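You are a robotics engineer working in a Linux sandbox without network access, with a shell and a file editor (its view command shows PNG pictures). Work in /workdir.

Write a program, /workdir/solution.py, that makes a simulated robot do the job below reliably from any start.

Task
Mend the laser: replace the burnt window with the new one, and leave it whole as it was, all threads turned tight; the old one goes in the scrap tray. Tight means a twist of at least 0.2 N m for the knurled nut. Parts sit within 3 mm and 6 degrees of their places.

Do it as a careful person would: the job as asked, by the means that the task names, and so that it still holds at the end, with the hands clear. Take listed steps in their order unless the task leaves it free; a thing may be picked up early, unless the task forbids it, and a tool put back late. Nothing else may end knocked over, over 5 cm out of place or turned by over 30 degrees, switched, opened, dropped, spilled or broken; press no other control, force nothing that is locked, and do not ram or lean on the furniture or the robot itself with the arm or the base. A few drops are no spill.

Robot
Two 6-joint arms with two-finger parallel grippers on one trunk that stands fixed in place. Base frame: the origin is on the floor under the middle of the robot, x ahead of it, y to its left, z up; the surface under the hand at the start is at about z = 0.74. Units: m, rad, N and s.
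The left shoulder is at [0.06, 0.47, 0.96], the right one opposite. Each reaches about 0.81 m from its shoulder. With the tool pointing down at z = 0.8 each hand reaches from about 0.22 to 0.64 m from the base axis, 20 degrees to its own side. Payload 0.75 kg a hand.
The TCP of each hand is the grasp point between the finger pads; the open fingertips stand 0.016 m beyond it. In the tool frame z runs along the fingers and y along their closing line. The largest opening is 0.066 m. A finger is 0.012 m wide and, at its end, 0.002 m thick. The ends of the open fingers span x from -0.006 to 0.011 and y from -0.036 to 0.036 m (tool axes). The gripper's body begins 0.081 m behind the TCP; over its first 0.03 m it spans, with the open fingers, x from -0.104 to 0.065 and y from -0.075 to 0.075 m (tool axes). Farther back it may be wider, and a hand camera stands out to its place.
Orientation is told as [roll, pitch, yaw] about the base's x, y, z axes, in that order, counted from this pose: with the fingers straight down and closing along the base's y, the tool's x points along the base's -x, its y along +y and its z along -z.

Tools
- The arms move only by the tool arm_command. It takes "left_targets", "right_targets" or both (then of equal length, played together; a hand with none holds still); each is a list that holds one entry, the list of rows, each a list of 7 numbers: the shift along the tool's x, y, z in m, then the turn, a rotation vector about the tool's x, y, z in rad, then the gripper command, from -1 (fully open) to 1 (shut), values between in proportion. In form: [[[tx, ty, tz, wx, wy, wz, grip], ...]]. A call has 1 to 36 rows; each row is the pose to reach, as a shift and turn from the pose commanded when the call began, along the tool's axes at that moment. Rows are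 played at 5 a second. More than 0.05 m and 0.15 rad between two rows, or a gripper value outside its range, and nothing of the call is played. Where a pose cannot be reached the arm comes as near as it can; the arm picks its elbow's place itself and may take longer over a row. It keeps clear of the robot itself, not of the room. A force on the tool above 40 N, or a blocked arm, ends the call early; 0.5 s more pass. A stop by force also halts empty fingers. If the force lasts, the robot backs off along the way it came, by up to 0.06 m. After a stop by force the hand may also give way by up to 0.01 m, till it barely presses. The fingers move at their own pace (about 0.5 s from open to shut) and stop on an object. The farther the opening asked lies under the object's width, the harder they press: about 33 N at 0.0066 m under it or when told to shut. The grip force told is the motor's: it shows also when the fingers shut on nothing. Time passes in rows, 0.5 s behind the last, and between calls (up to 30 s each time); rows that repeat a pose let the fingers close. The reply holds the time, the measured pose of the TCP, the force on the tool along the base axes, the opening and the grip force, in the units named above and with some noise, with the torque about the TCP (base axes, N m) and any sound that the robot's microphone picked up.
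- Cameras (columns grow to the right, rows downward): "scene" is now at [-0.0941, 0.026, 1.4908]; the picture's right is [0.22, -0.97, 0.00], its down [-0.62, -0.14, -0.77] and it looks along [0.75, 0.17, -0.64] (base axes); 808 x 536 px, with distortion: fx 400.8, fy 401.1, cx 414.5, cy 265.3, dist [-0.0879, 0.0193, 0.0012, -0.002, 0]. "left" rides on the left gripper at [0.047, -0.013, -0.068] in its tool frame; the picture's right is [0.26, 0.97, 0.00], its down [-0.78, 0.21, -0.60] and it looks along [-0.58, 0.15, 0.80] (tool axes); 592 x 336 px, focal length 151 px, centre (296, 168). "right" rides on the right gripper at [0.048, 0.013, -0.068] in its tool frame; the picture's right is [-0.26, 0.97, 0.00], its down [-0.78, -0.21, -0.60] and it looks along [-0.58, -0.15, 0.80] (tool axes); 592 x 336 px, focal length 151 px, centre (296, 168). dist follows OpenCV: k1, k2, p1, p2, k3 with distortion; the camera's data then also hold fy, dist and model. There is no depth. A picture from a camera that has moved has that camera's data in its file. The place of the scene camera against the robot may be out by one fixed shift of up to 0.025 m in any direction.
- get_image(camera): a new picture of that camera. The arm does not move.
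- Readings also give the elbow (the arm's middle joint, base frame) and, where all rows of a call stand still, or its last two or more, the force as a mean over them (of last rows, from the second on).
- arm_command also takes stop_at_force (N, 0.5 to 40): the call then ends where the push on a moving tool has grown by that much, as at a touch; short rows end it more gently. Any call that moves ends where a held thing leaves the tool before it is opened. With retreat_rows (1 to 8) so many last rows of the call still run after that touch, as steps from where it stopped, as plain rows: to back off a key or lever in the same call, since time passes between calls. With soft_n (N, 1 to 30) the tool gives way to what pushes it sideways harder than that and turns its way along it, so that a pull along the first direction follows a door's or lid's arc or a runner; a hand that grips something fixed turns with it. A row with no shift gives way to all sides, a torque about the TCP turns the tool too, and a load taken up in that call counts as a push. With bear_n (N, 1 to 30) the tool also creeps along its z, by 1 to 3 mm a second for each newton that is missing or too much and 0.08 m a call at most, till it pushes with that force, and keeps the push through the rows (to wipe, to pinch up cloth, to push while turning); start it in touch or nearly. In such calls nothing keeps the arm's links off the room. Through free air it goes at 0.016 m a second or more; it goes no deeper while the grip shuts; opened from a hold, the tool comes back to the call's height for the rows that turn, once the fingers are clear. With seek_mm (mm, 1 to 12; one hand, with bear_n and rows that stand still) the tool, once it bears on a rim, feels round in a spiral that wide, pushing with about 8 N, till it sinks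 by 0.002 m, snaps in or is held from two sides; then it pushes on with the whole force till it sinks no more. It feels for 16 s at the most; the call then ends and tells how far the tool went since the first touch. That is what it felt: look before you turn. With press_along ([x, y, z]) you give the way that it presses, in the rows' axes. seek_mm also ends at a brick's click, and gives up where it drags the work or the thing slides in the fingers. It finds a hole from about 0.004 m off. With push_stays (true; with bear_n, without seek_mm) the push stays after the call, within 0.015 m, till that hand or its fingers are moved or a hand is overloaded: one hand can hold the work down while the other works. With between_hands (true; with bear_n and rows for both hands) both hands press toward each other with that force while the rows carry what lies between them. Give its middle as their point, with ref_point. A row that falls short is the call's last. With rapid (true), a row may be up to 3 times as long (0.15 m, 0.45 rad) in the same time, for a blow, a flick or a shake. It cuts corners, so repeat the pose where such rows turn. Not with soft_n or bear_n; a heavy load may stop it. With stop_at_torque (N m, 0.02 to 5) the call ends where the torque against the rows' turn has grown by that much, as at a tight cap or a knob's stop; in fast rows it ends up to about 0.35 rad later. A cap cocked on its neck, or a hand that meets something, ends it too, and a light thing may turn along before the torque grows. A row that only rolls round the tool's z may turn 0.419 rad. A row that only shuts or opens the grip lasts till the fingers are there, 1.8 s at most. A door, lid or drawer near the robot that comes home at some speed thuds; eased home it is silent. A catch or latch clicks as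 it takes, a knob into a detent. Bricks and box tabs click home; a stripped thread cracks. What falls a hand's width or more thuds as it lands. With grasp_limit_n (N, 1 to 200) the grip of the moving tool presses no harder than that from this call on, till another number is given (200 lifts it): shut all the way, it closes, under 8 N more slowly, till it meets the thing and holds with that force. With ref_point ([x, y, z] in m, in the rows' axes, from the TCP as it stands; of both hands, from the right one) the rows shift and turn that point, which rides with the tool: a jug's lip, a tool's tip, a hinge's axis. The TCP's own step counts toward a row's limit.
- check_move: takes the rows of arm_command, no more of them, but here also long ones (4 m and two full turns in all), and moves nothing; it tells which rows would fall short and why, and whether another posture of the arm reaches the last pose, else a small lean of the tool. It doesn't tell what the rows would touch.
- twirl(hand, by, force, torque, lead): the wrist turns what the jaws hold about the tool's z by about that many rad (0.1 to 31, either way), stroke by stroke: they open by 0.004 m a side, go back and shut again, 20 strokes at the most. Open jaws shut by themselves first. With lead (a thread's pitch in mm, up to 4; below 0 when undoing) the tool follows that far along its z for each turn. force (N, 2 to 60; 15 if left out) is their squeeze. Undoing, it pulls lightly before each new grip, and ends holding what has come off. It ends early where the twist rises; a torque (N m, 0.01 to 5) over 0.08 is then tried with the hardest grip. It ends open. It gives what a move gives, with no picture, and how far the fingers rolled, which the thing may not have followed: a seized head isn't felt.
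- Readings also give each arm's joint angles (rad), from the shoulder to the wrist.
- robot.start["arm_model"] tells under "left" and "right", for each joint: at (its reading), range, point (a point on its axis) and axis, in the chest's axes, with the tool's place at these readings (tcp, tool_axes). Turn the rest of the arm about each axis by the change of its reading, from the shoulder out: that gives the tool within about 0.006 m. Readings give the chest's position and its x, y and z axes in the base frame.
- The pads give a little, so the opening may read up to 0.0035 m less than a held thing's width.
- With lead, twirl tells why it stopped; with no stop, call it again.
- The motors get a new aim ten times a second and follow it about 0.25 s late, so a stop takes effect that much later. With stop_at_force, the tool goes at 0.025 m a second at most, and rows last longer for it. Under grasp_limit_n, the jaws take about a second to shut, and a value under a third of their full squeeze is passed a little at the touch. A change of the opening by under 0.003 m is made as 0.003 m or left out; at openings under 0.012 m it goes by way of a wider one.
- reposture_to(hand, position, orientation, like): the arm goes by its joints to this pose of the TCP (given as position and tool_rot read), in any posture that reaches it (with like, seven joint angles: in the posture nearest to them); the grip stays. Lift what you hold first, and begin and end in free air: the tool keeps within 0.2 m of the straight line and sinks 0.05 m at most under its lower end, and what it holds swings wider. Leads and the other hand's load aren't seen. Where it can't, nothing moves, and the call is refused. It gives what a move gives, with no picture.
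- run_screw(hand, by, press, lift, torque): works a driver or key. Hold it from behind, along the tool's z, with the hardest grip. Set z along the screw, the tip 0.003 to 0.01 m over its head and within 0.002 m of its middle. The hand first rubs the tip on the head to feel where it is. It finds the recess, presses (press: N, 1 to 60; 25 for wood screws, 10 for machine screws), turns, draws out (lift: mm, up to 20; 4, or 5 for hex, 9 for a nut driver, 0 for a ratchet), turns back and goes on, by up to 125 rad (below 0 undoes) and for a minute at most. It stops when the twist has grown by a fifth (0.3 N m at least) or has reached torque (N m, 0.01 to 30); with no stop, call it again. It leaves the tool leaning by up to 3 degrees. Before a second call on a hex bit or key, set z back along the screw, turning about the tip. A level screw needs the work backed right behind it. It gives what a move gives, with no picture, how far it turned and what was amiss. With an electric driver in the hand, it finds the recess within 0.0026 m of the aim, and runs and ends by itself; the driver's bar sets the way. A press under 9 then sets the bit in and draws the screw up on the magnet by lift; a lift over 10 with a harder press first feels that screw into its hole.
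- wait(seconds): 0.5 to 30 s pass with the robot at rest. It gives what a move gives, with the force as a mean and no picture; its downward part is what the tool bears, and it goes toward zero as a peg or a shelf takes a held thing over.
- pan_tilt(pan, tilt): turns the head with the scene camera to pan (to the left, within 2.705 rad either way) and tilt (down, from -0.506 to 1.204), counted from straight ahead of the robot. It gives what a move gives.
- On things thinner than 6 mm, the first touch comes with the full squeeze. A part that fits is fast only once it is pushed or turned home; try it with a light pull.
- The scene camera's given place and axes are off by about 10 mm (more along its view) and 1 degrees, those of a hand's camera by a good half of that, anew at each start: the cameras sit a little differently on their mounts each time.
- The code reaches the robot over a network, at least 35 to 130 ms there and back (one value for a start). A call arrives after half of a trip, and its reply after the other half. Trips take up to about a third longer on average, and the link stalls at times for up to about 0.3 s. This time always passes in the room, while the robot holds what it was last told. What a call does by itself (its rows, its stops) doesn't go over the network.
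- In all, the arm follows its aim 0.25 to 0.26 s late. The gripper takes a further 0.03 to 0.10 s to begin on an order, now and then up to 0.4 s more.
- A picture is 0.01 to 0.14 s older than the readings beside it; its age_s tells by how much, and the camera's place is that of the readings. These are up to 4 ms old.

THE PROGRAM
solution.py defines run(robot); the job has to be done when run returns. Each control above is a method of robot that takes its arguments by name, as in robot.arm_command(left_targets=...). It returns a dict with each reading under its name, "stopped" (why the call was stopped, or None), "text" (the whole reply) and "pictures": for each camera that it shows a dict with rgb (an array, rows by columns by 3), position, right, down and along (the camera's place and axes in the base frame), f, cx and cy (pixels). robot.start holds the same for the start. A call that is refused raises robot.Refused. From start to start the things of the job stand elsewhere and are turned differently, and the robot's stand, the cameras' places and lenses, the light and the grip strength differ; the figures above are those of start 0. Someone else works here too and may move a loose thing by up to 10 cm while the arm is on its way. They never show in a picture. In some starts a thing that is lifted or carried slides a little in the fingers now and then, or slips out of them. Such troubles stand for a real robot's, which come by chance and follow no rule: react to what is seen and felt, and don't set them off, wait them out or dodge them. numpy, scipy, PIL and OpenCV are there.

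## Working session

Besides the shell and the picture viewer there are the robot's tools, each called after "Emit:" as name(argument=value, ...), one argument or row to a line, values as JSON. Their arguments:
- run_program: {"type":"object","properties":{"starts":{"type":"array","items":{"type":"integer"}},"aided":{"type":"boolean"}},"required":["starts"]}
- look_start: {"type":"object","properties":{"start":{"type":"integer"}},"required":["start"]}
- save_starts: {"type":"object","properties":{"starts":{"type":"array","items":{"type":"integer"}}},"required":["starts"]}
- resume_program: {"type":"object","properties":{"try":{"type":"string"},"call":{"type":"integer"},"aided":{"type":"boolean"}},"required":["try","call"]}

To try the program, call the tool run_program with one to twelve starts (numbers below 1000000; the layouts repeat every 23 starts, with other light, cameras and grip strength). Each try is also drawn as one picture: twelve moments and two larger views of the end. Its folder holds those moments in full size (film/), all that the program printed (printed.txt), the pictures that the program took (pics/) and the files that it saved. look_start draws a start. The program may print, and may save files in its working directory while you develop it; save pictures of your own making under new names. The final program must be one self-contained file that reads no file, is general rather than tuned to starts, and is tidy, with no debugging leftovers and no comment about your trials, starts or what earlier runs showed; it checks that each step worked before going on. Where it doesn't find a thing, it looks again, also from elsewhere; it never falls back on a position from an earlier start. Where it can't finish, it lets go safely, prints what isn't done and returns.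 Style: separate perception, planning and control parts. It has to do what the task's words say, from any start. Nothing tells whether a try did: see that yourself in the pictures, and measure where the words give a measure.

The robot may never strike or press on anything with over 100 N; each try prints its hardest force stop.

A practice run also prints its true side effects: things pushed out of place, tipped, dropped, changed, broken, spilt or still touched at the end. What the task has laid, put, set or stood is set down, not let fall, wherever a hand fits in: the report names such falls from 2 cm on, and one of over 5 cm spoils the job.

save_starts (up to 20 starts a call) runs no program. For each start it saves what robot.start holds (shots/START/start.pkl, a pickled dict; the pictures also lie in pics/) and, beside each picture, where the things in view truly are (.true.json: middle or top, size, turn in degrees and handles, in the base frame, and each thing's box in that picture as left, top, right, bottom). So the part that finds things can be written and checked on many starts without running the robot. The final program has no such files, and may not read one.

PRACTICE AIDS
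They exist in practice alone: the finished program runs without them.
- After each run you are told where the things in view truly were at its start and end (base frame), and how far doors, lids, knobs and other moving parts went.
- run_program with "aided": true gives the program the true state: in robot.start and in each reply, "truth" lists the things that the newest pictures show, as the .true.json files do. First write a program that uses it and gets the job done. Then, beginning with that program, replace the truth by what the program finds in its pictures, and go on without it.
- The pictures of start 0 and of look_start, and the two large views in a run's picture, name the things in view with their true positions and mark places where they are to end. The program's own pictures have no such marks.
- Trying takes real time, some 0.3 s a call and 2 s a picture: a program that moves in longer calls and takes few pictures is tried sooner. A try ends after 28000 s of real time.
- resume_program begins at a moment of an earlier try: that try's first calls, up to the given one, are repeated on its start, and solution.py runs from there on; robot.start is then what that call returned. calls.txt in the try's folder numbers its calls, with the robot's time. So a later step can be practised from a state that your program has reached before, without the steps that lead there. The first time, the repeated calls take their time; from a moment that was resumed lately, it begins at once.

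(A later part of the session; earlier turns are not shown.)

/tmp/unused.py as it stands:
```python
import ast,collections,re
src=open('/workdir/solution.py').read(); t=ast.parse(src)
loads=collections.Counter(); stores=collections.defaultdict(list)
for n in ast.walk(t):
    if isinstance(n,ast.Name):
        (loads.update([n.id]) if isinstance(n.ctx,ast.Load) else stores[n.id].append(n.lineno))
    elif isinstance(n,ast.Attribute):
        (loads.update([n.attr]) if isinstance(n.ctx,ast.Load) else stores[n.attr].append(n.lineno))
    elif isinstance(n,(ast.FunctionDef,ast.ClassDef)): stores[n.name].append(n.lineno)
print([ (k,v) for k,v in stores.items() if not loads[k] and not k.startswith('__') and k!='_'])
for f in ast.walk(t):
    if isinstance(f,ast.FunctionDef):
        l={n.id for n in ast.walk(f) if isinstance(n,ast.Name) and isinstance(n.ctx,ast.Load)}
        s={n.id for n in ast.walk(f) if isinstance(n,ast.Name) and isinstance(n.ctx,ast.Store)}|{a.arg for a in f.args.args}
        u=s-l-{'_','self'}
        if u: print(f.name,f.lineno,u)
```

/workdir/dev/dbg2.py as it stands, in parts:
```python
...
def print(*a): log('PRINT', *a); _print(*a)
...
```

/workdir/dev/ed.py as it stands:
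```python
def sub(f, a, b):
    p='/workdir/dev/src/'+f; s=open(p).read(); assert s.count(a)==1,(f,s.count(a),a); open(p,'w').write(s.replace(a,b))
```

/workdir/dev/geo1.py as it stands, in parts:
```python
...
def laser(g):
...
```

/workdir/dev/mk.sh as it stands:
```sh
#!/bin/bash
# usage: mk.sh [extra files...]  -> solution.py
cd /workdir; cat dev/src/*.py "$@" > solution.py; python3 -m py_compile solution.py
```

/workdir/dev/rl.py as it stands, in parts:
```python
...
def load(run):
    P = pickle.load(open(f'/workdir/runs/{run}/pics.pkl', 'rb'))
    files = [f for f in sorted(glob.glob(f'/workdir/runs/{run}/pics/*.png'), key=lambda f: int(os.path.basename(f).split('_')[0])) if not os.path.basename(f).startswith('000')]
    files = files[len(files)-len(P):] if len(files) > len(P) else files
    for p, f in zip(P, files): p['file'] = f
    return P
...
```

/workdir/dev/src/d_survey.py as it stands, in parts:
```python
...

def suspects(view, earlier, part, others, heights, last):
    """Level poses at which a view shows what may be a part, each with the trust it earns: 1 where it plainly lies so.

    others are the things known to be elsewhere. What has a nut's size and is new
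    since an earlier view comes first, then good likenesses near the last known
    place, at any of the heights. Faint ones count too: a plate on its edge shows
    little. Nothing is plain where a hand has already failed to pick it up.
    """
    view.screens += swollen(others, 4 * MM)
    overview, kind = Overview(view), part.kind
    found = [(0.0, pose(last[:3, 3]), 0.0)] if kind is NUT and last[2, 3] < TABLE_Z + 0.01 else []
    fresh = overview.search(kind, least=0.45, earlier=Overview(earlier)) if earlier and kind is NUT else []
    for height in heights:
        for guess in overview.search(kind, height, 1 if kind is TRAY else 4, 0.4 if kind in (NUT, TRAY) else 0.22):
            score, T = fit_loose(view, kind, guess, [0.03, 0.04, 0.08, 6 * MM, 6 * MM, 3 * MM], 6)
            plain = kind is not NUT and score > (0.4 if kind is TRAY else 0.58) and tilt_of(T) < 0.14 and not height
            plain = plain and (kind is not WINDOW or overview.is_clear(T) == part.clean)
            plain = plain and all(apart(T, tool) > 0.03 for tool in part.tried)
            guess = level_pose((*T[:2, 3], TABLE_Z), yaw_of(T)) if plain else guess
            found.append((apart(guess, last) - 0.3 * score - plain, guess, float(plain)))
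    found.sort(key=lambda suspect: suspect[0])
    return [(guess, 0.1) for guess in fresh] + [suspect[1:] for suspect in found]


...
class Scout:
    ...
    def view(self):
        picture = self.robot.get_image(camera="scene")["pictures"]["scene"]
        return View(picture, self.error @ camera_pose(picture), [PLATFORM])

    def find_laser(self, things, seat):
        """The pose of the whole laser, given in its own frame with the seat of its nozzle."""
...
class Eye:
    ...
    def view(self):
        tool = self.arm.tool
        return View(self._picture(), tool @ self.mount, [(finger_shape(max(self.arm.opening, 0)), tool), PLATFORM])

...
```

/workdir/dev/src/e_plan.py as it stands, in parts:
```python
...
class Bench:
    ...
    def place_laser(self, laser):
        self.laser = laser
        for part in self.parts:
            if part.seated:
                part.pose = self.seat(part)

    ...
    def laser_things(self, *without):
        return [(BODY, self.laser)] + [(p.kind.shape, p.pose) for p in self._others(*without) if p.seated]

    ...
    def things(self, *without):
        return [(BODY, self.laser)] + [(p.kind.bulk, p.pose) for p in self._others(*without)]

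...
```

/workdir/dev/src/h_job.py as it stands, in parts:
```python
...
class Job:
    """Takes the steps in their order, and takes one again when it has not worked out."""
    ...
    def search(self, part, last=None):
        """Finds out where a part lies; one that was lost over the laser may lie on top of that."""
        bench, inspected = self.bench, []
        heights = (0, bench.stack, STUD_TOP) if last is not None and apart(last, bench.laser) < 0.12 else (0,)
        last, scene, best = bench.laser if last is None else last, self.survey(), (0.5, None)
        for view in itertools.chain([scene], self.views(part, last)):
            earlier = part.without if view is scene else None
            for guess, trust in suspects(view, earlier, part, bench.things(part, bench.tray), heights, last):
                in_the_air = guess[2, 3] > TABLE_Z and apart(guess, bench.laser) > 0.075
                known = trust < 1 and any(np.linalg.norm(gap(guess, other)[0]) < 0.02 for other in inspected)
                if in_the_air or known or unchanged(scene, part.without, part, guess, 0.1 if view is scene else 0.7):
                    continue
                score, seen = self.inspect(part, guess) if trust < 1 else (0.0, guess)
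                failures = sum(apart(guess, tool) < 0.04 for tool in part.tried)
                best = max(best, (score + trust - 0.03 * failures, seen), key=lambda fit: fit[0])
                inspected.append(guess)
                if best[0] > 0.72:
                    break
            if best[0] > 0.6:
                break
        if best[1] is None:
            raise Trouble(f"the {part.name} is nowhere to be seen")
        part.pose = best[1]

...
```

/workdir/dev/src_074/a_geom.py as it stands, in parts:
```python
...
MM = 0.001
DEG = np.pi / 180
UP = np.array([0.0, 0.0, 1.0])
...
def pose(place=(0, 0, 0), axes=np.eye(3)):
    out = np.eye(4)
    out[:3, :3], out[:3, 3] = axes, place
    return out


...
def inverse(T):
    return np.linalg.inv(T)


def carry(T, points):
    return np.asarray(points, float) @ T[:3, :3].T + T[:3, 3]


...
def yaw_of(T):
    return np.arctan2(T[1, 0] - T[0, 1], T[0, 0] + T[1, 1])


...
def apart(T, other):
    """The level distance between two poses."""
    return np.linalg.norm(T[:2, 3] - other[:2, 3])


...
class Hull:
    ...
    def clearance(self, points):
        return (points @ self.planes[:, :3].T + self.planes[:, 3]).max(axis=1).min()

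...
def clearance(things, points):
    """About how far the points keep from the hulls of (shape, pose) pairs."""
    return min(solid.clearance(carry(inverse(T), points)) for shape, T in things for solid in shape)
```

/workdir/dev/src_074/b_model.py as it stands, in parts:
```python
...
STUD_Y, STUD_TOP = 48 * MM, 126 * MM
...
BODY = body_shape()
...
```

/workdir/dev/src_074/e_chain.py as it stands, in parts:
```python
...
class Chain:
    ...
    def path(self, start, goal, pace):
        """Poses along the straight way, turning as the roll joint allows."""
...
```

```bash
cd /workdir && cat dev/src/g_hand.py
```

```text
# ======================================================================
# Control: what a hand does with the parts
# ======================================================================

class Hand:
    """An arm with its camera.

    load is the part in its fingers and hold that part's pose in the tool frame.
    error_at_studs is how the readings were off when the empty hand last came down on a plate of the laser.
    """

    HEADROOM = 28 * MM
    STROKE = 3.1
    STROKE_OPENING = 38 * MM
    TIGHT, TIGHT_ENOUGH = 0.43, 0.3

    def __init__(self, robot, side, bench):
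        self.arm, self.bench = Arm(robot, side), bench
        self.eye, self.sign = Eye(robot, self.arm), self.arm.chain.sign
        self.load, self.hold = None, np.eye(4)
        self.error_at_studs = self.arm.twist, self.arm.offset

    # ---- getting about

    def _go(self, goal, pace=0.01, **limits):
        self.arm.glide(goal, pace)
        return self.arm.settle(goal, **limits)

    def _aloft(self, T):
        """The pose, raised so that the hand and its load clear everything on the table."""
        low = lowest(self.load.kind, T @ self.hold) if self.load else T[2, 3] - FINGERTIP[2] - 8 * MM
        return shifted(T, UP * max(self.bench.top + self.HEADROOM - low, 0))

    def rise(self):
        start = shifted(self.arm.aimed, UP * (self.arm.tool[2, 3] - self.arm.aimed[2, 3]))
        way = self._aloft(start)[2, 3] - start[2, 3]
        if way > 0.045:
            self.arm.glide(shifted(start, UP * 0.025), 0.008)
        if way > 0.008:
            self.arm.glide(shifted(start, UP * way), 0.02)

    def travel(self, goal):
        """Goes up, over and down to a pose."""
        if apart(self.arm.tool, goal) > 0.02 or np.linalg.norm(gap(self.arm.tool, goal)[1]) > 0.3:
            self.rise()
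            self.arm.glide(self._aloft(goal))
        if abs(self.arm.aimed[2, 3] - goal[2, 3]) > MM or apart(self.arm.aimed, goal) > MM:
            self.arm.glide(goal, 0.02)

    def rest(self):
        """Goes aside, out of the other arm's way and of the scene camera's sight."""
        place = (0.29, self.sign * 0.42, 1.05)
        goal = pose(place, self.arm.aimed[:3, :3]) if self.load else hand_pose(place, 0)
        if apart(self.arm.tool, goal) > 0.03:
            self.travel(goal)

    # ---- looking

    def calibrate(self):
        self.arm.open_to(FULL_OPENING)
        for x, y, yaw in ((0.32, 0.25, 0), (0.33, 0.38, 0), (0.3, 0.2, 0.8), (0.3, 0.3, -0.8)):
            self.travel(hand_pose((x, self.sign * y, TABLE_Z + 0.12), self.sign * yaw, (0, 0.25, 0)))
            if self.eye.calibrate():
                return
        raise Trouble("a hand's camera does not show its fingers")

    def lookout(self, T, swing=0.0):
        """A pose from which the camera has a free sight of the place of T."""
        away = (T[:3, 3] - self.arm.chain.shoulder)[:2]
        place = self.arm.chain.shoulder[:2] + unit(away) * np.clip(np.linalg.norm(away), 0.3, 0.59)
        return hand_pose((*place, TABLE_Z + 0.215), np.arctan2(away[1], away[0]) + self.sign * np.pi / 2 + swing)

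    def get_bearings(self):
        """Learns how the readings differ from the real pose, from two sightings of the laser that agree."""
        arm, nozzle, beliefs = self.arm, self.bench.nozzle, []
        for swing in (0, 0.6, -0.6, 1.1, -1.1, 0.3):
            self.travel(self.lookout(self.bench.laser, self.sign * swing))
            view = self.eye.view()
            for seen in Overview(view).search(NOZZLE, nozzle.seat[2, 3], 1):
                if apart(seen, nozzle.pose) < 0.07:
                    shift = pose(nozzle.pose[:3, 3] - seen[:3, 3])
                    arm.believe(shift @ arm.tool)
                    view.correct(shift)
            if self.eye.sight(view, self.bench.laser_things(), 0.05, 0.009, tries=10):
                belief = pose(arm.offset, arm.twist)
                misses = (gap(belief, other) for other in beliefs)
                if any(np.linalg.norm(shift) < 6 * MM and np.linalg.norm(spin) < 2 * DEG for shift, spin in misses):
                    return
                beliefs.append(belief)
        raise Trouble("a hand's camera does not find the laser")

    def look_from(self, T):
        """The view from a pose, set right by the laser where that is near."""
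        self.arm.open_to(FULL_OPENING)
        self.travel(T)
        return self._sight(0.01, 6 * MM, needed=False) if apart(T, self.bench.laser) < 0.2 else self.eye.view()

    def _check_hold(self):
        """Measures how the load sits in the fingers; returns the view that shows it."""
        kind, tool, view = self.load.kind, self.arm.tool, self.eye.view()
        if abs(self.arm.opening - kind.width) > 4 * MM:
            raise Slipped("it is not in the fingers")
        doubt = np.array([0.012, 0.002, 0.001, 0.5 * MM, 2 * MM, 3 * MM] if kind is NUT else
                         [0.06, 0.015, 0.015, MM, 3 * MM, 3 * MM])
        for widening, least in ((1, 0.55), (3, 0.55), (1, 0.42)):
            seen = fit_thing(view, kind.shape, tool @ self.hold, doubt * widening, 4 * widening, least)
            if seen is not None:
                self.hold = inverse(tool) @ seen
                view.screens += swollen([(kind.shape, seen)], 1.5 * MM)
                return view
        raise Trouble("it does not show between the fingers")

    def _view(self):
        return self._check_hold() if self.load else self.eye.view()

    def _sight(self, angle=0.012, distance=2.5 * MM, without=None, needed=True):
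        """Corrects the hand's pose by the laser, and measures the hold on its load."""
        # Seen from above, the seams between the plates crowd together and would mislead the fit.
        view, buried = self._view(), self.bench.buried()
        view.screens += [(plate.kind.shape, plate.pose) for plate in buried]
        things = self.bench.laser_things(self.load, without, *buried)
        # What a held plate leaves in sight tells little about the height.
        height = 0.5 * MM if self.load and self.load.kind is not NUT else None
        if not self.eye.sight(view, things, angle, distance, 3, height) and needed:
            if not self.eye.sight(view, things, 2 * angle, 2 * distance, 6, height):
                raise Trouble("the laser does not show under the hand")
        return view

    def _find(self, part, distance, angle):
        """Measures the pose of a part near where it was last seen."""
        view = self._view()
        view.screens += self.bench.laser_things(part)
        if not follow(view, part, distance, angle):
            raise Trouble(f"the {part.name} is not where it was")
        part.pose = self.bench.supported(part.pose)
        return view

    def sees_seated(self, part):
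        """Whether a part sits in its place on the laser, or a nut at least on its stud."""
        seat = self.bench.seat(part)
        raised, doubt, leeway = np.array((3, 4, 7) if part.kind is NUT else (0, 1.5, 3.5)) * MM
        guess = shifted(seat, UP * raised)
        self.travel(self._aloft(self._over(part)))
        view = self.eye.view()
        view.screens += [(part.kind.shape, guess)]
        self.eye.sight(view, self.bench.laser_things(part), 0.012, 3 * MM)
        view.screens.pop()
        seen = fit_thing(view, part.kind.shape, guess, [0.02, 0.02, 0.005, MM, MM, doubt])
        return (seen is not None and Overview(view).shows(part.kind, seen) and apart(seen, seat) < 4 * MM
                and abs(seen[2, 3] - guess[2, 3]) < leeway and tilt_of(seen) < 5 * DEG)

    def _over(self, part):
        """The tool's pose on a part in its seat."""
        if part.kind is NUT:
            return stroke_pose(self.arm, self.bench.seat(part)[:3, 3], -1)
        return self.bench.seat(part) @ plate_grip(part.kind, self.sign)

    # ---- gripping and letting go

    def _grip(self, part, goal, opening):
        """Shuts the fingers on a part, at the right height and on nothing else."""
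        arm = self.arm
        for highest in np.array([2.3, 3 if part.seated else 4, 3 if part.seated else 5]) * MM:
            self._go(goal, 0.005, height=MM)
            if -2 * MM < arm.tool[2, 3] - goal[2, 3] < highest and apart(arm.tool, goal) < 4 * MM:
                arm.open_to(0)
                if abs(arm.opening - part.kind.width) < 2.5 * MM and -2.3 * MM < arm.tool[2, 3] - goal[2, 3] < highest:
                    self.load, self.hold = part, squared(inverse(arm.tool) @ part.pose)
                    arm.bear(part.kind.mass)
                    return
                width = arm.opening
                arm.open_to(opening)
                if width < part.kind.width / 3 and not part.seated:
                    break
                goal = shifted(goal, UP * 1.5 * MM * (width > part.kind.width + 2.5 * MM))
            arm.glide(backed(goal, 0.012), 0.005)
        raise Trouble(f"the fingers do not get a hold of the {part.name}")

    def let_go(self, opening=FULL_OPENING):
        self.load = None
        self.arm.open_to(opening)
        self.arm.bear(0)

    def holds(self):
        return self.load is not None and abs(self.arm.opening - self.load.kind.width) < 4 * MM

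    @property
    def laying_grip(self):
        return eased(self.load.kind, inverse(self.hold))

    def _touch_down(self, goal):
        """Sinks past a pose until the load is stopped; tells how far over it that is."""
        arm, hanging = self.arm, self.arm.force[2]
        with suppress(Blocked):
            for depth in np.arange(3, 16, 3) * MM:
                arm.glide(shifted(goal, -UP * depth), 0.003, BLOCKED)
                short = arm.tool[2, 3] - goal[2, 3] + depth
                if short > (3.5 if depth > 4 * MM else 7) * MM or short > 2.5 * MM and arm.force[2] > hanging + 17:
                    break
        return arm.tool[2, 3] - goal[2, 3]

    # ---- on the table

    def _close_in(self, part, grip, opening):
        """Brings the hand to just short of its pose on a loose part; tells whether it has room to go on.

        On the way it measures that part and whatever lies close to the fingers.
        """
        arm, bench, expected = self.arm, self.bench, part.pose
        part.tried.append(part.pose @ grip)
        arm.open_to(opening)
        self.travel(backed(part.pose @ grip, 0.08))
        if clearance([(BODY_BULK, bench.laser)], approach(part.pose @ grip, opening)) < bench.CLOSE:
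            self._sight(0.004, 6 * MM, needed=False)
        view = self._find(part, 10 * MM, 0.08)
        view.screens += [(part.kind.shape, part.pose)]
        for other in bench.neighbours(part, approach(part.pose @ grip, opening)):
            follow(view, other, 8 * MM, 0.04)
        T, moved = part.pose @ grip, apart(part.pose, expected) > 0.015
        if clearance(bench.solids(part), approach(T, opening)) < 0:
            return False
        if moved and not bench.hand_fits(arm, part, T, opening, 0):
            return False
        self._go(backed(T, 0.03), near=3 * MM, height=4 * MM)
        self._find(part, 3 * MM, 0.02)
        return True

    def pick(self, part, grip):
        """Picks up a loose part, unless a close look shows that the grip will not do."""
        opening = self.bench.opening(self.arm, part, part.pose, grip)
        if not self._close_in(part, grip, opening):
            return
        self._grip(part, part.pose @ grip, opening)
        if part.kind is not NUT and apart(part.pose, self.bench.laser) < 0.01:
            return self.slide_off()
        self.arm.glide(shifted(self.arm.tool, UP * 0.02), 0.005)
        self._check_hold()
        # The robot's platform overhangs the table.
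        under = PLATFORM_X + 0.012 - carry(self.arm.tool @ self.hold, part.underside)[:, 0].min()
        if under > 0:
            self.arm.glide(shifted(self.arm.aimed, (under, 0, 0)), 0.005)
        part.pose, part.tried, part.fell = None, [], False

    def topple(self, part, behind, shift):
        """Pushes over a plate that stands on its edge."""
        arm, grip = self.arm, inverse(part.pose) @ behind
        if self._close_in(part, grip, Bench.PRESS_OPENING):
            behind = part.pose @ grip
            self._go(behind, 0.006, near=3 * MM, height=2.5 * MM)
            part.pose = level_pose((*(part.pose[:3, 3] + shift / 2)[:2], TABLE_Z), yaw_of(part.pose))
            arm.glide(shifted(behind, shift), 0.005, BLOCKED)
            arm.glide(backed(shifted(behind, shift), 0.04), 0.008)

    def drag(self, part, press, shift, opening):
        """Draws a plate along the table with the fingertips on its top."""
        arm, grip = self.arm, inverse(part.pose) @ press
        if not self._close_in(part, grip, opening):
            return
        self._go(shifted(part.pose @ grip, UP * 5 * MM), 0.005, near=2 * MM, height=2.5 * MM)
        self._touch_down(part.pose @ grip)
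        pressing = shifted(part.pose @ grip, UP * (arm.tool[2, 3] - (part.pose @ grip)[2, 3] - 8 * MM))
        part.pose = shifted(part.pose, shift)
        arm.glide(shifted(pressing, shift), 0.005, BLOCKED)
        arm.glide(backed(part.pose @ grip, 0.03), 0.008)

    def shunt(self, nut, grip, spot):
        """Pinches a nut as it lies, and moves it to a spot where there is more room."""
        arm, goal = self.arm, spot @ grip
        if not self._close_in(nut, grip, Bench.PINCH_OPENING):
            return
        self._go(nut.pose @ grip, 0.005, height=2 * MM)
        arm.open_to(0)
        if arm.opening < NUT.width / 3:
            raise Trouble(f"the fingers miss the {nut.name}")
        self.travel(shifted(goal, UP * 0.02))
        self._go(shifted(goal, UP * 2 * MM), 0.005, near=4 * MM, height=2 * MM)
        nut.pose = spot
        arm.open_to(Bench.PINCH_OPENING)
        arm.glide(backed(goal, 0.04), 0.008)

    def lay(self, spot):
        """Sets the load down at a pose and lets go; sees that it stays there if it stands upright."""
        part, arm = self.load, self.arm
        goal = spot @ self.laying_grip
        overhang = max(lowest(part.kind, spot) - lowest(part.kind, goal @ self.hold), 0)
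        self.travel(shifted(goal, UP * (0.03 + overhang)))
        self._check_hold()
        self.hold, goal = inverse(self.laying_grip), spot @ self.laying_grip
        self._go(shifted(goal, UP * 0.01), near=3 * MM, height=4 * MM)
        if self._touch_down(goal) > 8 * MM:
            self.bench.obstructed.append((part.half + 0.02, level_pose(spot[:3, 3], yaw_of(spot))))
            raise Trouble(f"something lies under the {part.name}")
        part.pose = settled(pose((*(arm.tool @ self.hold)[:2, 3], spot[2, 3]), spot[:3, :3]))
        self.let_go(part.kind.width + Bench.ROOMY[0])
        arm.glide(backed(goal, 0.045), 0.008)
        if upright(part.pose):
            self._find(part, 7 * MM, 0.04)

    def lay_in_tray(self):
        tray, grip = self.bench.tray, self.laying_grip

        def spot():
            middle = level_pose((*tray.pose[:2, 3], TABLE_Z + TRAY_FLOOR), yaw_of(tray.pose))
            for P in sorted((middle, middle @ HALF_TURN), key=lambda P: self.arm.chain.stretch(P @ grip)):
                if self.arm.reaches(P @ grip, stretch=0.6):
                    return P
            raise Trouble("the scrap tray is out of reach")
        for aside in (0.005, 0.025, -0.03):
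            self.travel(shifted(spot() @ grip, (aside, 0, 0.055)))
            if follow(self._view(), tray, 8 * MM, 0.05):
                return self.lay(spot())
        raise Trouble("the scrap tray is not where it was")

    # ---- plates on the studs

    def _plate_at(self, height):
        """The tool's pose that holds a plate over the studs, with its underside at a height."""
        seat = self.bench.seat_for(self.load, inverse(self.hold), self.arm)
        return shifted(seat, UP * (height - self.load.seat[2, 3])) @ inverse(self.hold)

    def _load_height(self):
        return (self.arm.tool @ self.hold)[2, 3] - TABLE_Z

    def _draw_up(self, height):
        """Draws the held plate straight up the studs to at least a height; returns the view that shows it there."""
        aim = self._load_height()
        for _ in range(12):
            aim = min(aim + 0.01, self._load_height() + 0.016)
            self.arm.glide(self._plate_at(aim), 0.003, GUIDED)
            if self._load_height() >= height:
                view = self._check_hold()
                if self._load_height() >= height:
                    return view
        raise Trouble(f"the {self.load.name} sticks on the studs")

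    def _let_down(self):
        """Lowers the held plate along the studs into its seat, and lets go."""
        part, arm = self.load, self.arm
        for height in np.arange(self._load_height() - 8 * MM, part.seat[2, 3] + 2 * MM, -8 * MM):
            arm.glide(self._plate_at(height), 0.003, GUIDED)
            if arm.tool[2, 3] > self._plate_at(height)[2, 3] + 9 * MM:
                raise Trouble(f"the {part.name} sticks on the studs")
        self._check_hold()
        goal = self._plate_at(part.seat[2, 3])
        if self._touch_down(goal) > 4 * MM:
            raise Trouble(f"the {part.name} does not go down to its seat")
        part.seated, part.pose = True, goal @ self.hold
        self.let_go()
        arm.glide(shifted(goal, UP * 0.025), 0.008)

    def _catches_block(self):
        """Whether the fingertips reach under the thin nozzle, or the block is seen to rise with it."""
        view = self._draw_up(self.load.seat[2, 3] + 8 * MM)
        view.screens.pop()
        too_deep = carry(inverse(self.hold), FINGER[:2])[:, 2].min() < 0.4 * MM
        return too_deep or Overview(view).shows_fitting(self.arm.tool @ self.hold)

    def lift_off(self, part):
        """Takes a plate off the studs, gripping it higher after each time that the grip was too deep."""
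        arm, goal = self.arm, shifted(self._over(part), UP * MM * len(part.tried))
        arm.open_to(FULL_OPENING)
        self.travel(self._aloft(goal))
        self._sight(0.025, 5 * MM)
        self._go(shifted(goal, UP * 0.022), near=2 * MM, height=3 * MM)
        if not Overview(self._sight()).shows(part.kind, part.pose):
            part.without = None
            raise Trouble(f"the {part.name} is not on the laser")
        self.error_at_studs = arm.twist, arm.offset
        self._grip(part, goal, FULL_OPENING)
        self._check_hold()
        if part.kind is NOZZLE and self._catches_block():
            part.tried.append(goal)
            self._let_down()
            raise Trouble("the fingers catch the air jet block as well")
        self.slide_off()

    def slide_off(self):
        """Draws the held plate clear of the studs."""
        part, clear = self.load, STUD_TOP + 8 * MM
        if self._load_height() < clear:
            self._draw_up(clear)
        part.seated, part.pose, part.tried = False, None, []

    def _line_up_plate(self):
        """Brings a plate over the studs. The laser is sighted from beside it, where the plate does not hide it."""
        goal_at, aside = self._plate_at, np.array([-0.035, 0, 0])
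        self.arm.twist, self.arm.offset = self.error_at_studs
        self.travel(self._aloft(shifted(goal_at(STUD_TOP + 0.03), aside)))
        self._check_hold()
        if not 0 < lean_of(inverse(self.hold)) < 0.6:
            raise Trouble("it has swung round between the fingers")
        self._go(shifted(goal_at(STUD_TOP + 0.02), aside), near=3 * MM, height=4 * MM)
        self._sight(0.012, 2.5 * MM)
        self._go(shifted(goal_at(STUD_TOP + 0.012), aside / 2), 0.005, near=2 * MM, height=3 * MM)
        self._sight(0.008, 1.5 * MM, needed=False)
        self._go(goal_at(STUD_TOP + 0.008), 0.005, near=1.2 * MM, height=2.5 * MM)
        self._sight(0.003, MM, needed=False)

    def _landings(self, goal_at):
        """Yields the aims for setting the load on the studs' tips: their middle, then round that.

        Before each one the load hangs just over the tips. Where it has come
        down beside its aim, the next aim allows for that.
        """
        arm, name = self.arm, self.load.name
        around, drift = ring_marks((0, 0, 0), 1.3 * MM, 6)[0], np.zeros(3)
        for aside in (*np.zeros((3, 3)), *around[::2], *around[1::2]):
            def aim_at(height, by=aside - drift):
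                return shifted(goal_at(height), by)
            self._go(aim_at(STUD_TOP + 3.5 * MM), 0.003, near=0.7 * MM, height=2 * MM)
            yield aim_at
            drift = drift + 0.5 * (gap(goal_at(STUD_TOP) @ self.hold, arm.tool @ self.hold)[0] - aside) * (1, 1, 0)
            arm.glide(aim_at(STUD_TOP + 5 * MM), 0.004, BLOCKED)
        raise Trouble(f"the {name} does not go onto the studs")

    def put_on(self):
        """Threads the held plate onto the studs and lowers it into its seat."""
        part, arm = self.load, self.arm
        self._line_up_plate()
        for aim_at in self._landings(self._plate_at):
            arm.glide(aim_at(STUD_TOP - 4 * MM), 0.002, GUIDED)
            if arm.tool[2, 3] > aim_at(STUD_TOP - 4.5 * MM)[2, 3]:
                arm.glide(aim_at(STUD_TOP - 9 * MM), 0.003, BLOCKED)
            self._check_hold()
            holes = carry(arm.tool @ self.hold, [(0, -STUD_Y, 0), (0, STUD_Y, 0)])
            if holes[:, 2].max() < TABLE_Z + STUD_TOP - 3 * MM:
                break
            if np.ptp(holes[:, 2]) > 5 * MM:
                raise Trouble("only one of its holes takes a stud")
        self._let_down()
        if not self.sees_seated(part):
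            raise Trouble(f"the {part.name} does not sit right")

    # ---- nuts on the studs

    def _on_nut(self, nut, way):
        """The tool's pose for a stroke on a nut, which rises half a millimetre with each half turn."""
        return stroke_pose(self.arm, self.bench.seat(nut)[:3, 3] + UP * min(nut.half_turns, 10) * 0.5 * MM, way)

    def _come_over(self, nut, way):
        self.arm.open_to(50 * MM)
        self.travel(self._aloft(self._on_nut(nut, way)))
        self._sight(0.02, 4 * MM)
        self._go(shifted(self._on_nut(nut, way), UP * 0.025), near=2 * MM, height=3 * MM)
        self._sight()
        self._go(self._on_nut(nut, way), 0.006)

    def _bite(self, nut, way):
        """Shuts the fingers on a nut for the next stroke."""
        self.arm.settle(self._on_nut(nut, way), 1.5 * MM, 2.2 * MM, rounds=5)
        self.arm.open_to(0)
        if abs(self.arm.opening - NUT.width) > 3 * MM:
            raise Trouble(f"the fingers miss the {nut.name}")

    def _comes_free(self, height, pull):
        """Whether the gripped nut rises from a height by more than its thread allows, if need be under a light pull."""
        arm, free = self.arm, height + 2.2 * MM
        start = shifted(arm.aimed, UP * (arm.tool[2, 3] - arm.aimed[2, 3]))
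        if arm.tool[2, 3] > free or not pull:
            return arm.tool[2, 3] > free
        with suppress(Blocked):
            arm.glide(shifted(start, UP * 7 * MM), 0.004, BLOCKED, 0)
        if arm.tool[2, 3] > free:
            return True
        with suppress(Blocked):
            arm.glide(start, 0.005, BLOCKED, 0)
        return False

    def unscrew(self, nut):
        arm = self.arm
        self._come_over(nut, -1)
        for _ in range(24):
            self._bite(nut, -1)
            height = arm.tool[2, 3]
            arm.spin(-self.STROKE)
            nut.half_turns += 1
            if nut.half_turns > 8 and self._comes_free(height, nut.half_turns > 10):
                pads = (arm.tool @ inverse(FROM_PADS))[:3, 3]
                self.load, self.hold = nut, squared(inverse(arm.tool) @ pose(pads - UP * NUT_PADS))
                arm.glide(shifted(arm.aimed, UP * 0.03), 0.004, GUIDED)
                self._check_hold()
                nut.seated, nut.pose = False, None
                return
            arm.open_to(self.STROKE_OPENING)
            arm.spin(self.STROKE)
        raise Trouble(f"the {nut.name} does not come off")

    def _sight_stud(self, view, nut):
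        """Sets the aim right by the stud itself, for the plates lie on the studs with some play."""
        seat, plates = self.bench.seat(nut), self.bench.plates
        view.screens += [(plate.kind.shape, plate.pose) for plate in plates]
        seen = fit_thing(view, STUD_END, seat, [1e-4] * 3 + [1.2 * MM, 1.2 * MM, 0.1 * MM])
        if seen is not None:
            shift = pose(seat[:3, 3] - seen[:3, 3])
            self.arm.believe(shift @ self.arm.tool)
            for plate in plates:
                plate.pose = shift @ plate.pose

    def _line_up_nut(self, goal_at):
        """Brings a nut over its stud; goal_at gives the tool's pose for a height of its underside."""
        self.travel(self._aloft(goal_at(STUD_TOP + 0.03)))
        self._go(goal_at(STUD_TOP + 0.03), near=4 * MM, height=5 * MM)
        self._sight_stud(self._sight(0.02, 4 * MM), self.load)
        self._go(goal_at(STUD_TOP + 0.012), 0.005, near=2 * MM, height=3 * MM)
        self._sight(0.015, 3 * MM)
        self._go(goal_at(STUD_TOP + 0.006), 0.005, near=1.2 * MM, height=2.5 * MM)
        self._sight(0.008, 1.2 * MM)

    def start_nut(self):
        """Sets the held nut on its stud and gives it the first half turn."""
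        nut, arm = self.load, self.arm
        stud = self.bench.seat(nut)[:3, 3] - UP * nut.seat[2, 3]

        def goal_at(height):
            T = stroke_pose(arm, stud + UP * height, 1)
            return shifted(T, stud + UP * height - (T @ self.hold)[:3, 3])
        self._line_up_nut(goal_at)
        leeway = 3.2 * MM
        for aim_at in self._landings(goal_at):
            arm.glide(aim_at(STUD_TOP - 3 * MM), 0.0015, BLOCKED, 0.04)
            self._touch_down(aim_at(THREAD_START))
            self._sight(0.008, 1.5 * MM)
            P = arm.tool @ self.hold
            over_thread = P[2, 3] - TABLE_Z - THREAD_START
            if over_thread < leeway and apart(P, self.bench.seat(nut)) < 3.5 * MM:
                break
            # A landing on the stud's tip also shows whether the heights are read too high.
            leeway = np.clip(over_thread - 3 * MM, leeway, 4 * MM)
        arm.spin(self.STROKE, 0.2)
        nut.seated, nut.pose, nut.half_turns = True, self.bench.seat(nut), 12
        self.let_go(self.STROKE_OPENING)
        arm.spin(-self.STROKE)

    def _twist_home(self):
        """Turns a nut that has met resistance on in small steps; tells the twist that it takes in the end."""
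        twists = [0.0]
        while len(twists) < 20 and twists[-1] < self.TIGHT:
            self.arm.spin(0.05)
            twists.append(self.arm.twisting)
            if len(twists) > 6 and twists[-1] < twists[-6] + 0.04:
                break
        return twists[-1]

    def tighten(self, nut):
        """Screws a nut down, stroke by stroke; tells the twist at which it is tight."""
        arm = self.arm
        if apart(arm.tool, nut.pose) > 8 * MM or arm.tool[2, 3] > self._on_nut(nut, 1)[2, 3] + 0.01:
            self._come_over(nut, 1)
        for _ in range(24):
            self._bite(nut, 1)
            start = arm.aim[ROLL]
            twist = 0.0 if arm.spin(self.STROKE, 0.2, stop_at_torque=0.15) else self._twist_home()
            tight = twist > self.TIGHT_ENOUGH
            nut.half_turns = 0 if tight else max(nut.half_turns - 1, 0)
            arm.open_to(50 * MM if tight else self.STROKE_OPENING)
            if tight:
                self._check_nut(nut)
                return twist
            arm.spin(-abs(arm.aim[ROLL] - start))
        raise Trouble(f"the {nut.name} does not get tight")

    def _check_nut(self, nut):
        """Sees that a tight nut is right down on the nozzle."""
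        self.arm.glide(shifted(self.arm.aimed, UP * 0.025), 0.008)
        view = self._sight(without=nut)
        seen = fit_thing(view, NUT.shape, nut.pose, [0.01, 0.01, 0.001, 0.7 * MM, 0.7 * MM, 3 * MM])
        if seen is None or seen[2, 3] > nut.pose[2, 3] + 3.5 * MM:
            raise Trouble(f"the {nut.name} is not down on the nozzle")
```

```bash
cd /workdir && cat > /tmp/e1.py <<'EOF'
exec(open('/workdir/dev/ed.py').read())
sub('d_survey.py','''            plain = plain and all(apart(T, tool) > 0.03 for tool in part.tried)
''','''            plain = plain and all(apart(T, tool) > 0.03 for tool in part.tried)
            plain = plain and clearance(others[:1], carry(T, part.underside + UP * 0.03)) > -5 * MM
''')
sub('d_survey.py','''    others are the things known to be elsewhere. What has a nut's size and is new
    since an earlier view comes first, then good likenesses near the last known
    place, at any of the heights. Faint ones count too: a plate on its edge shows
    little. Nothing is plain where a hand has already failed to pick it up.
''','''    others are the things known to be elsewhere, the laser first. What has a nut's
    size and is new since an earlier view comes first, then good likenesses near the
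    last known place, at any of the heights. Faint ones count too: a plate on its edge
    shows little. Nothing is plain that runs into the laser, or that a hand has missed.
''')
EOF
python3 /tmp/e1.py
cat > /tmp/r507.py <<'EOF'
exec(open('/workdir/dev/rl.py').read())
start=pickle.load(open('/workdir/shots/503/start.pkl','rb'))
for run,nums in (('077_start507',(254,)),('077_start510',(None,))):
    D=f'/workdir/runs/{run}/pics/'
    def P(n,c): 
        f=D+f'{n:03d}_{c}.png'
        return dict(json.load(open(f[:-3]+'json')),rgb=np.array(Image.open(f).convert('RGB')))
    ns=sorted(int(os.path.basename(f).split('_')[0]) for f in glob.glob(D+'*_scene.png'))
    class R:
        start=start; Refused=KeyError
        def get_image(s,camera): return dict(pictures={camera:s.p})
        def pan_tilt(s,**k): pass
    r=R(); job=Job(r); b=job.bench; sc=job.scout
    for n in ns[1:4]:
        try:
            r.p=P(n,'scene'); L=sc.find_laser(b.laser_things(), b.nozzle.seat); break
        except Trouble: pass
    b.place_laser(pose((0.443,0.01,0.74))); sc.error=b.laser@inverse(L)@sc.error
    r.p=P(ns[-1],'scene'); v=sc.view(); part=b.new
    for g,t in suspects(v,None,part,b.things(part,b.tray),(0,b.stack,STUD_TOP),pose((0.40,0.0,0.8))): print(run,'suspect',g[:3,3]*1000,yaw_of(g)/DEG,t)
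EOF
python3 /tmp/r507.py
```

```text
077_start507 suspect [417.   3. 855.] -80.0 0.0
077_start507 suspect [345.  -3. 855.] -89.99999999999999 0.0
077_start507 suspect [408.   3. 866.] -80.0 0.0
077_start507 suspect [336.  -3. 866.] -89.99999999999999 0.0
077_start507 suspect [384.  21. 740.] -25.0 0.0
077_start507 suspect [351. -42. 740.] -29.999999999999996 0.0
077_start507 suspect [270.  -3. 855.] -89.99999999999999 0.0
077_start507 suspect [261.  -3. 866.] -89.99999999999999 0.0
Traceback (most recent call last):
  File "/tmp/r507.py", line 20, in <module>
    for g,t in suspects(v,None,part,b.things(part,b.tray),(0,b.stack,STUD_TOP),pose((0.40,0.0,0.8))): print(run,'suspect',g[:3,3]*1000,yaw_of(g)/DEG,t)
               ~~~~~~~~^^^^^^^^^^^^^^^^^^^^^^^^^^^^^^^^^^^^^^^^^^^^^^^^^^^^^^^^^^^^^^^^^^^^^^^^^^^^^
  File "<string>", line 847, in suspects
  File "<string>", line 241, in clearance
  File "<string>", line 241, in <genexpr>
AttributeError: 'Drawing' object has no attribute 'clearance'
```

```bash
cd /workdir && cat > /tmp/e2.py <<'EOF'
exec(open('/workdir/dev/ed.py').read())
sub('d_survey.py','''            plain = plain and clearance(others[:1], carry(T, part.underside + UP * 0.03)) > -5 * MM
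''','''            plain = plain and clearance([(BODY[:3], laser)], carry(T, part.underside + UP * 0.03)) > -5 * MM
''')
sub('d_survey.py','''    others are the things known to be elsewhere, the laser first. What has a nut's
    size and is new since an earlier view comes first, then good likenesses near the
    last known place, at any of the heights. Faint ones count too: a plate on its edge
    shows little. Nothing is plain that runs into the laser, or that a hand has missed.
''','''    others are the things known to be elsewhere. What has a nut's size and is new
    since an earlier view comes first, then good likenesses near the last known
    place, at any of the heights. Faint ones count too: a plate on its edge shows
    little. Nothing is plain that runs into the laser, or that a hand has missed.
''')
sub('d_survey.py','def suspects(view, earlier, part, others, heights, last):','def suspects(view, earlier, part, laser, others, heights, last):')
sub('h_job.py','''            earlier = part.without if view is scene else None
            for guess, trust in suspects(view, earlier, part, bench.things(part, bench.tray), heights, last):''','''            earlier, others = part.without if view is scene else None, bench.things(part, bench.tray)
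            for guess, trust in suspects(view, earlier, part, bench.laser, others, heights, last):''')
EOF
python3 /tmp/e2.py; grep -n "suspects" dev/dbg*.py
sed -i 's/suspects(v,None,part,b.things/suspects(v,None,part,b.laser,b.things/; s/r.p=P(ns\[-1\],/r.p=P(ns[-1] if nums[0] is None else nums[0],/' /tmp/r507.py; python3 /tmp/r507.py; ls runs/077_start507/pics/*scene.png | tail -4; grep -n "search new" runs/077_start510/log.txt
```

```text
077_start507 suspect [417.   3. 855.] -80.0 0.0
077_start507 suspect [345.  -3. 855.] -89.99999999999999 0.0
077_start507 suspect [408.   3. 866.] -80.0 0.0
077_start507 suspect [336.  -3. 866.] -89.99999999999999 0.0
077_start507 suspect [384.  21. 740.] -25.0 0.0
077_start507 suspect [351. -42. 740.] -29.999999999999996 0.0
077_start507 suspect [270.  -3. 855.] -89.99999999999999 0.0
077_start507 suspect [261.  -3. 866.] -89.99999999999999 0.0
077_start510 suspect [381.  21. 740.] -85.0 0.0
077_start510 suspect [345.  21. 855.] -85.0 0.0
077_start510 suspect [408.  15. 866.] 80.0 0.0
077_start510 suspect [417.  15. 855.] 80.0 0.0
077_start510 suspect [336.  21. 866.] -85.0 0.0
077_start510 suspect [270.  18. 855.] -89.99999999999999 0.0
077_start510 suspect [261.  18. 866.] -89.99999999999999 0.0
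runs/077_start507/pics/238_scene.png
runs/077_start507/pics/252_scene.png
runs/077_start507/pics/253_scene.png
runs/077_start507/pics/254_scene.png
69:= search new window [ 442.9 -174.7  740. ] [  0.    0.  -45.4] []
147:= search new window [310.2 -84.9 740. ] [0.  0.  1.7] []
206:= search new window [407.3  27.9 740. ] [  0.    0.  -85.5] []
250:= search new window [407.3  27.9 740. ] [  0.    0.  -85.4] []
294:= search new window [407.2  27.9 740. ] [  0.    0.  -85.5] []
338:= search new window [407.2  27.9 740. ] [  0.    0.  -85.5] []
382:= search new window [407.2  27.9 740. ] [  0.    0.  -85.5] []
426:= search new window [407.2  27.9 740. ] [  0.    0.  -85.5] []
```

```bash
cd /workdir && dev/mk.sh && awk 'length>120' solution.py; python3 /tmp/unused.py; cp solution.py dev/solution_078.py; rm -rf dev/src_078; cp -r dev/src dev/src_078; tail -4 solution.py; wc -l solution.py
```

```text
[]
marks 138 {'eye'}
marks 166 {'eye'}
marks 215 {'eye'}
swollen 218 {'margin'}
hides 221 {'eye'}


def run(robot):
    Job(robot).run()
2548 solution.py
```

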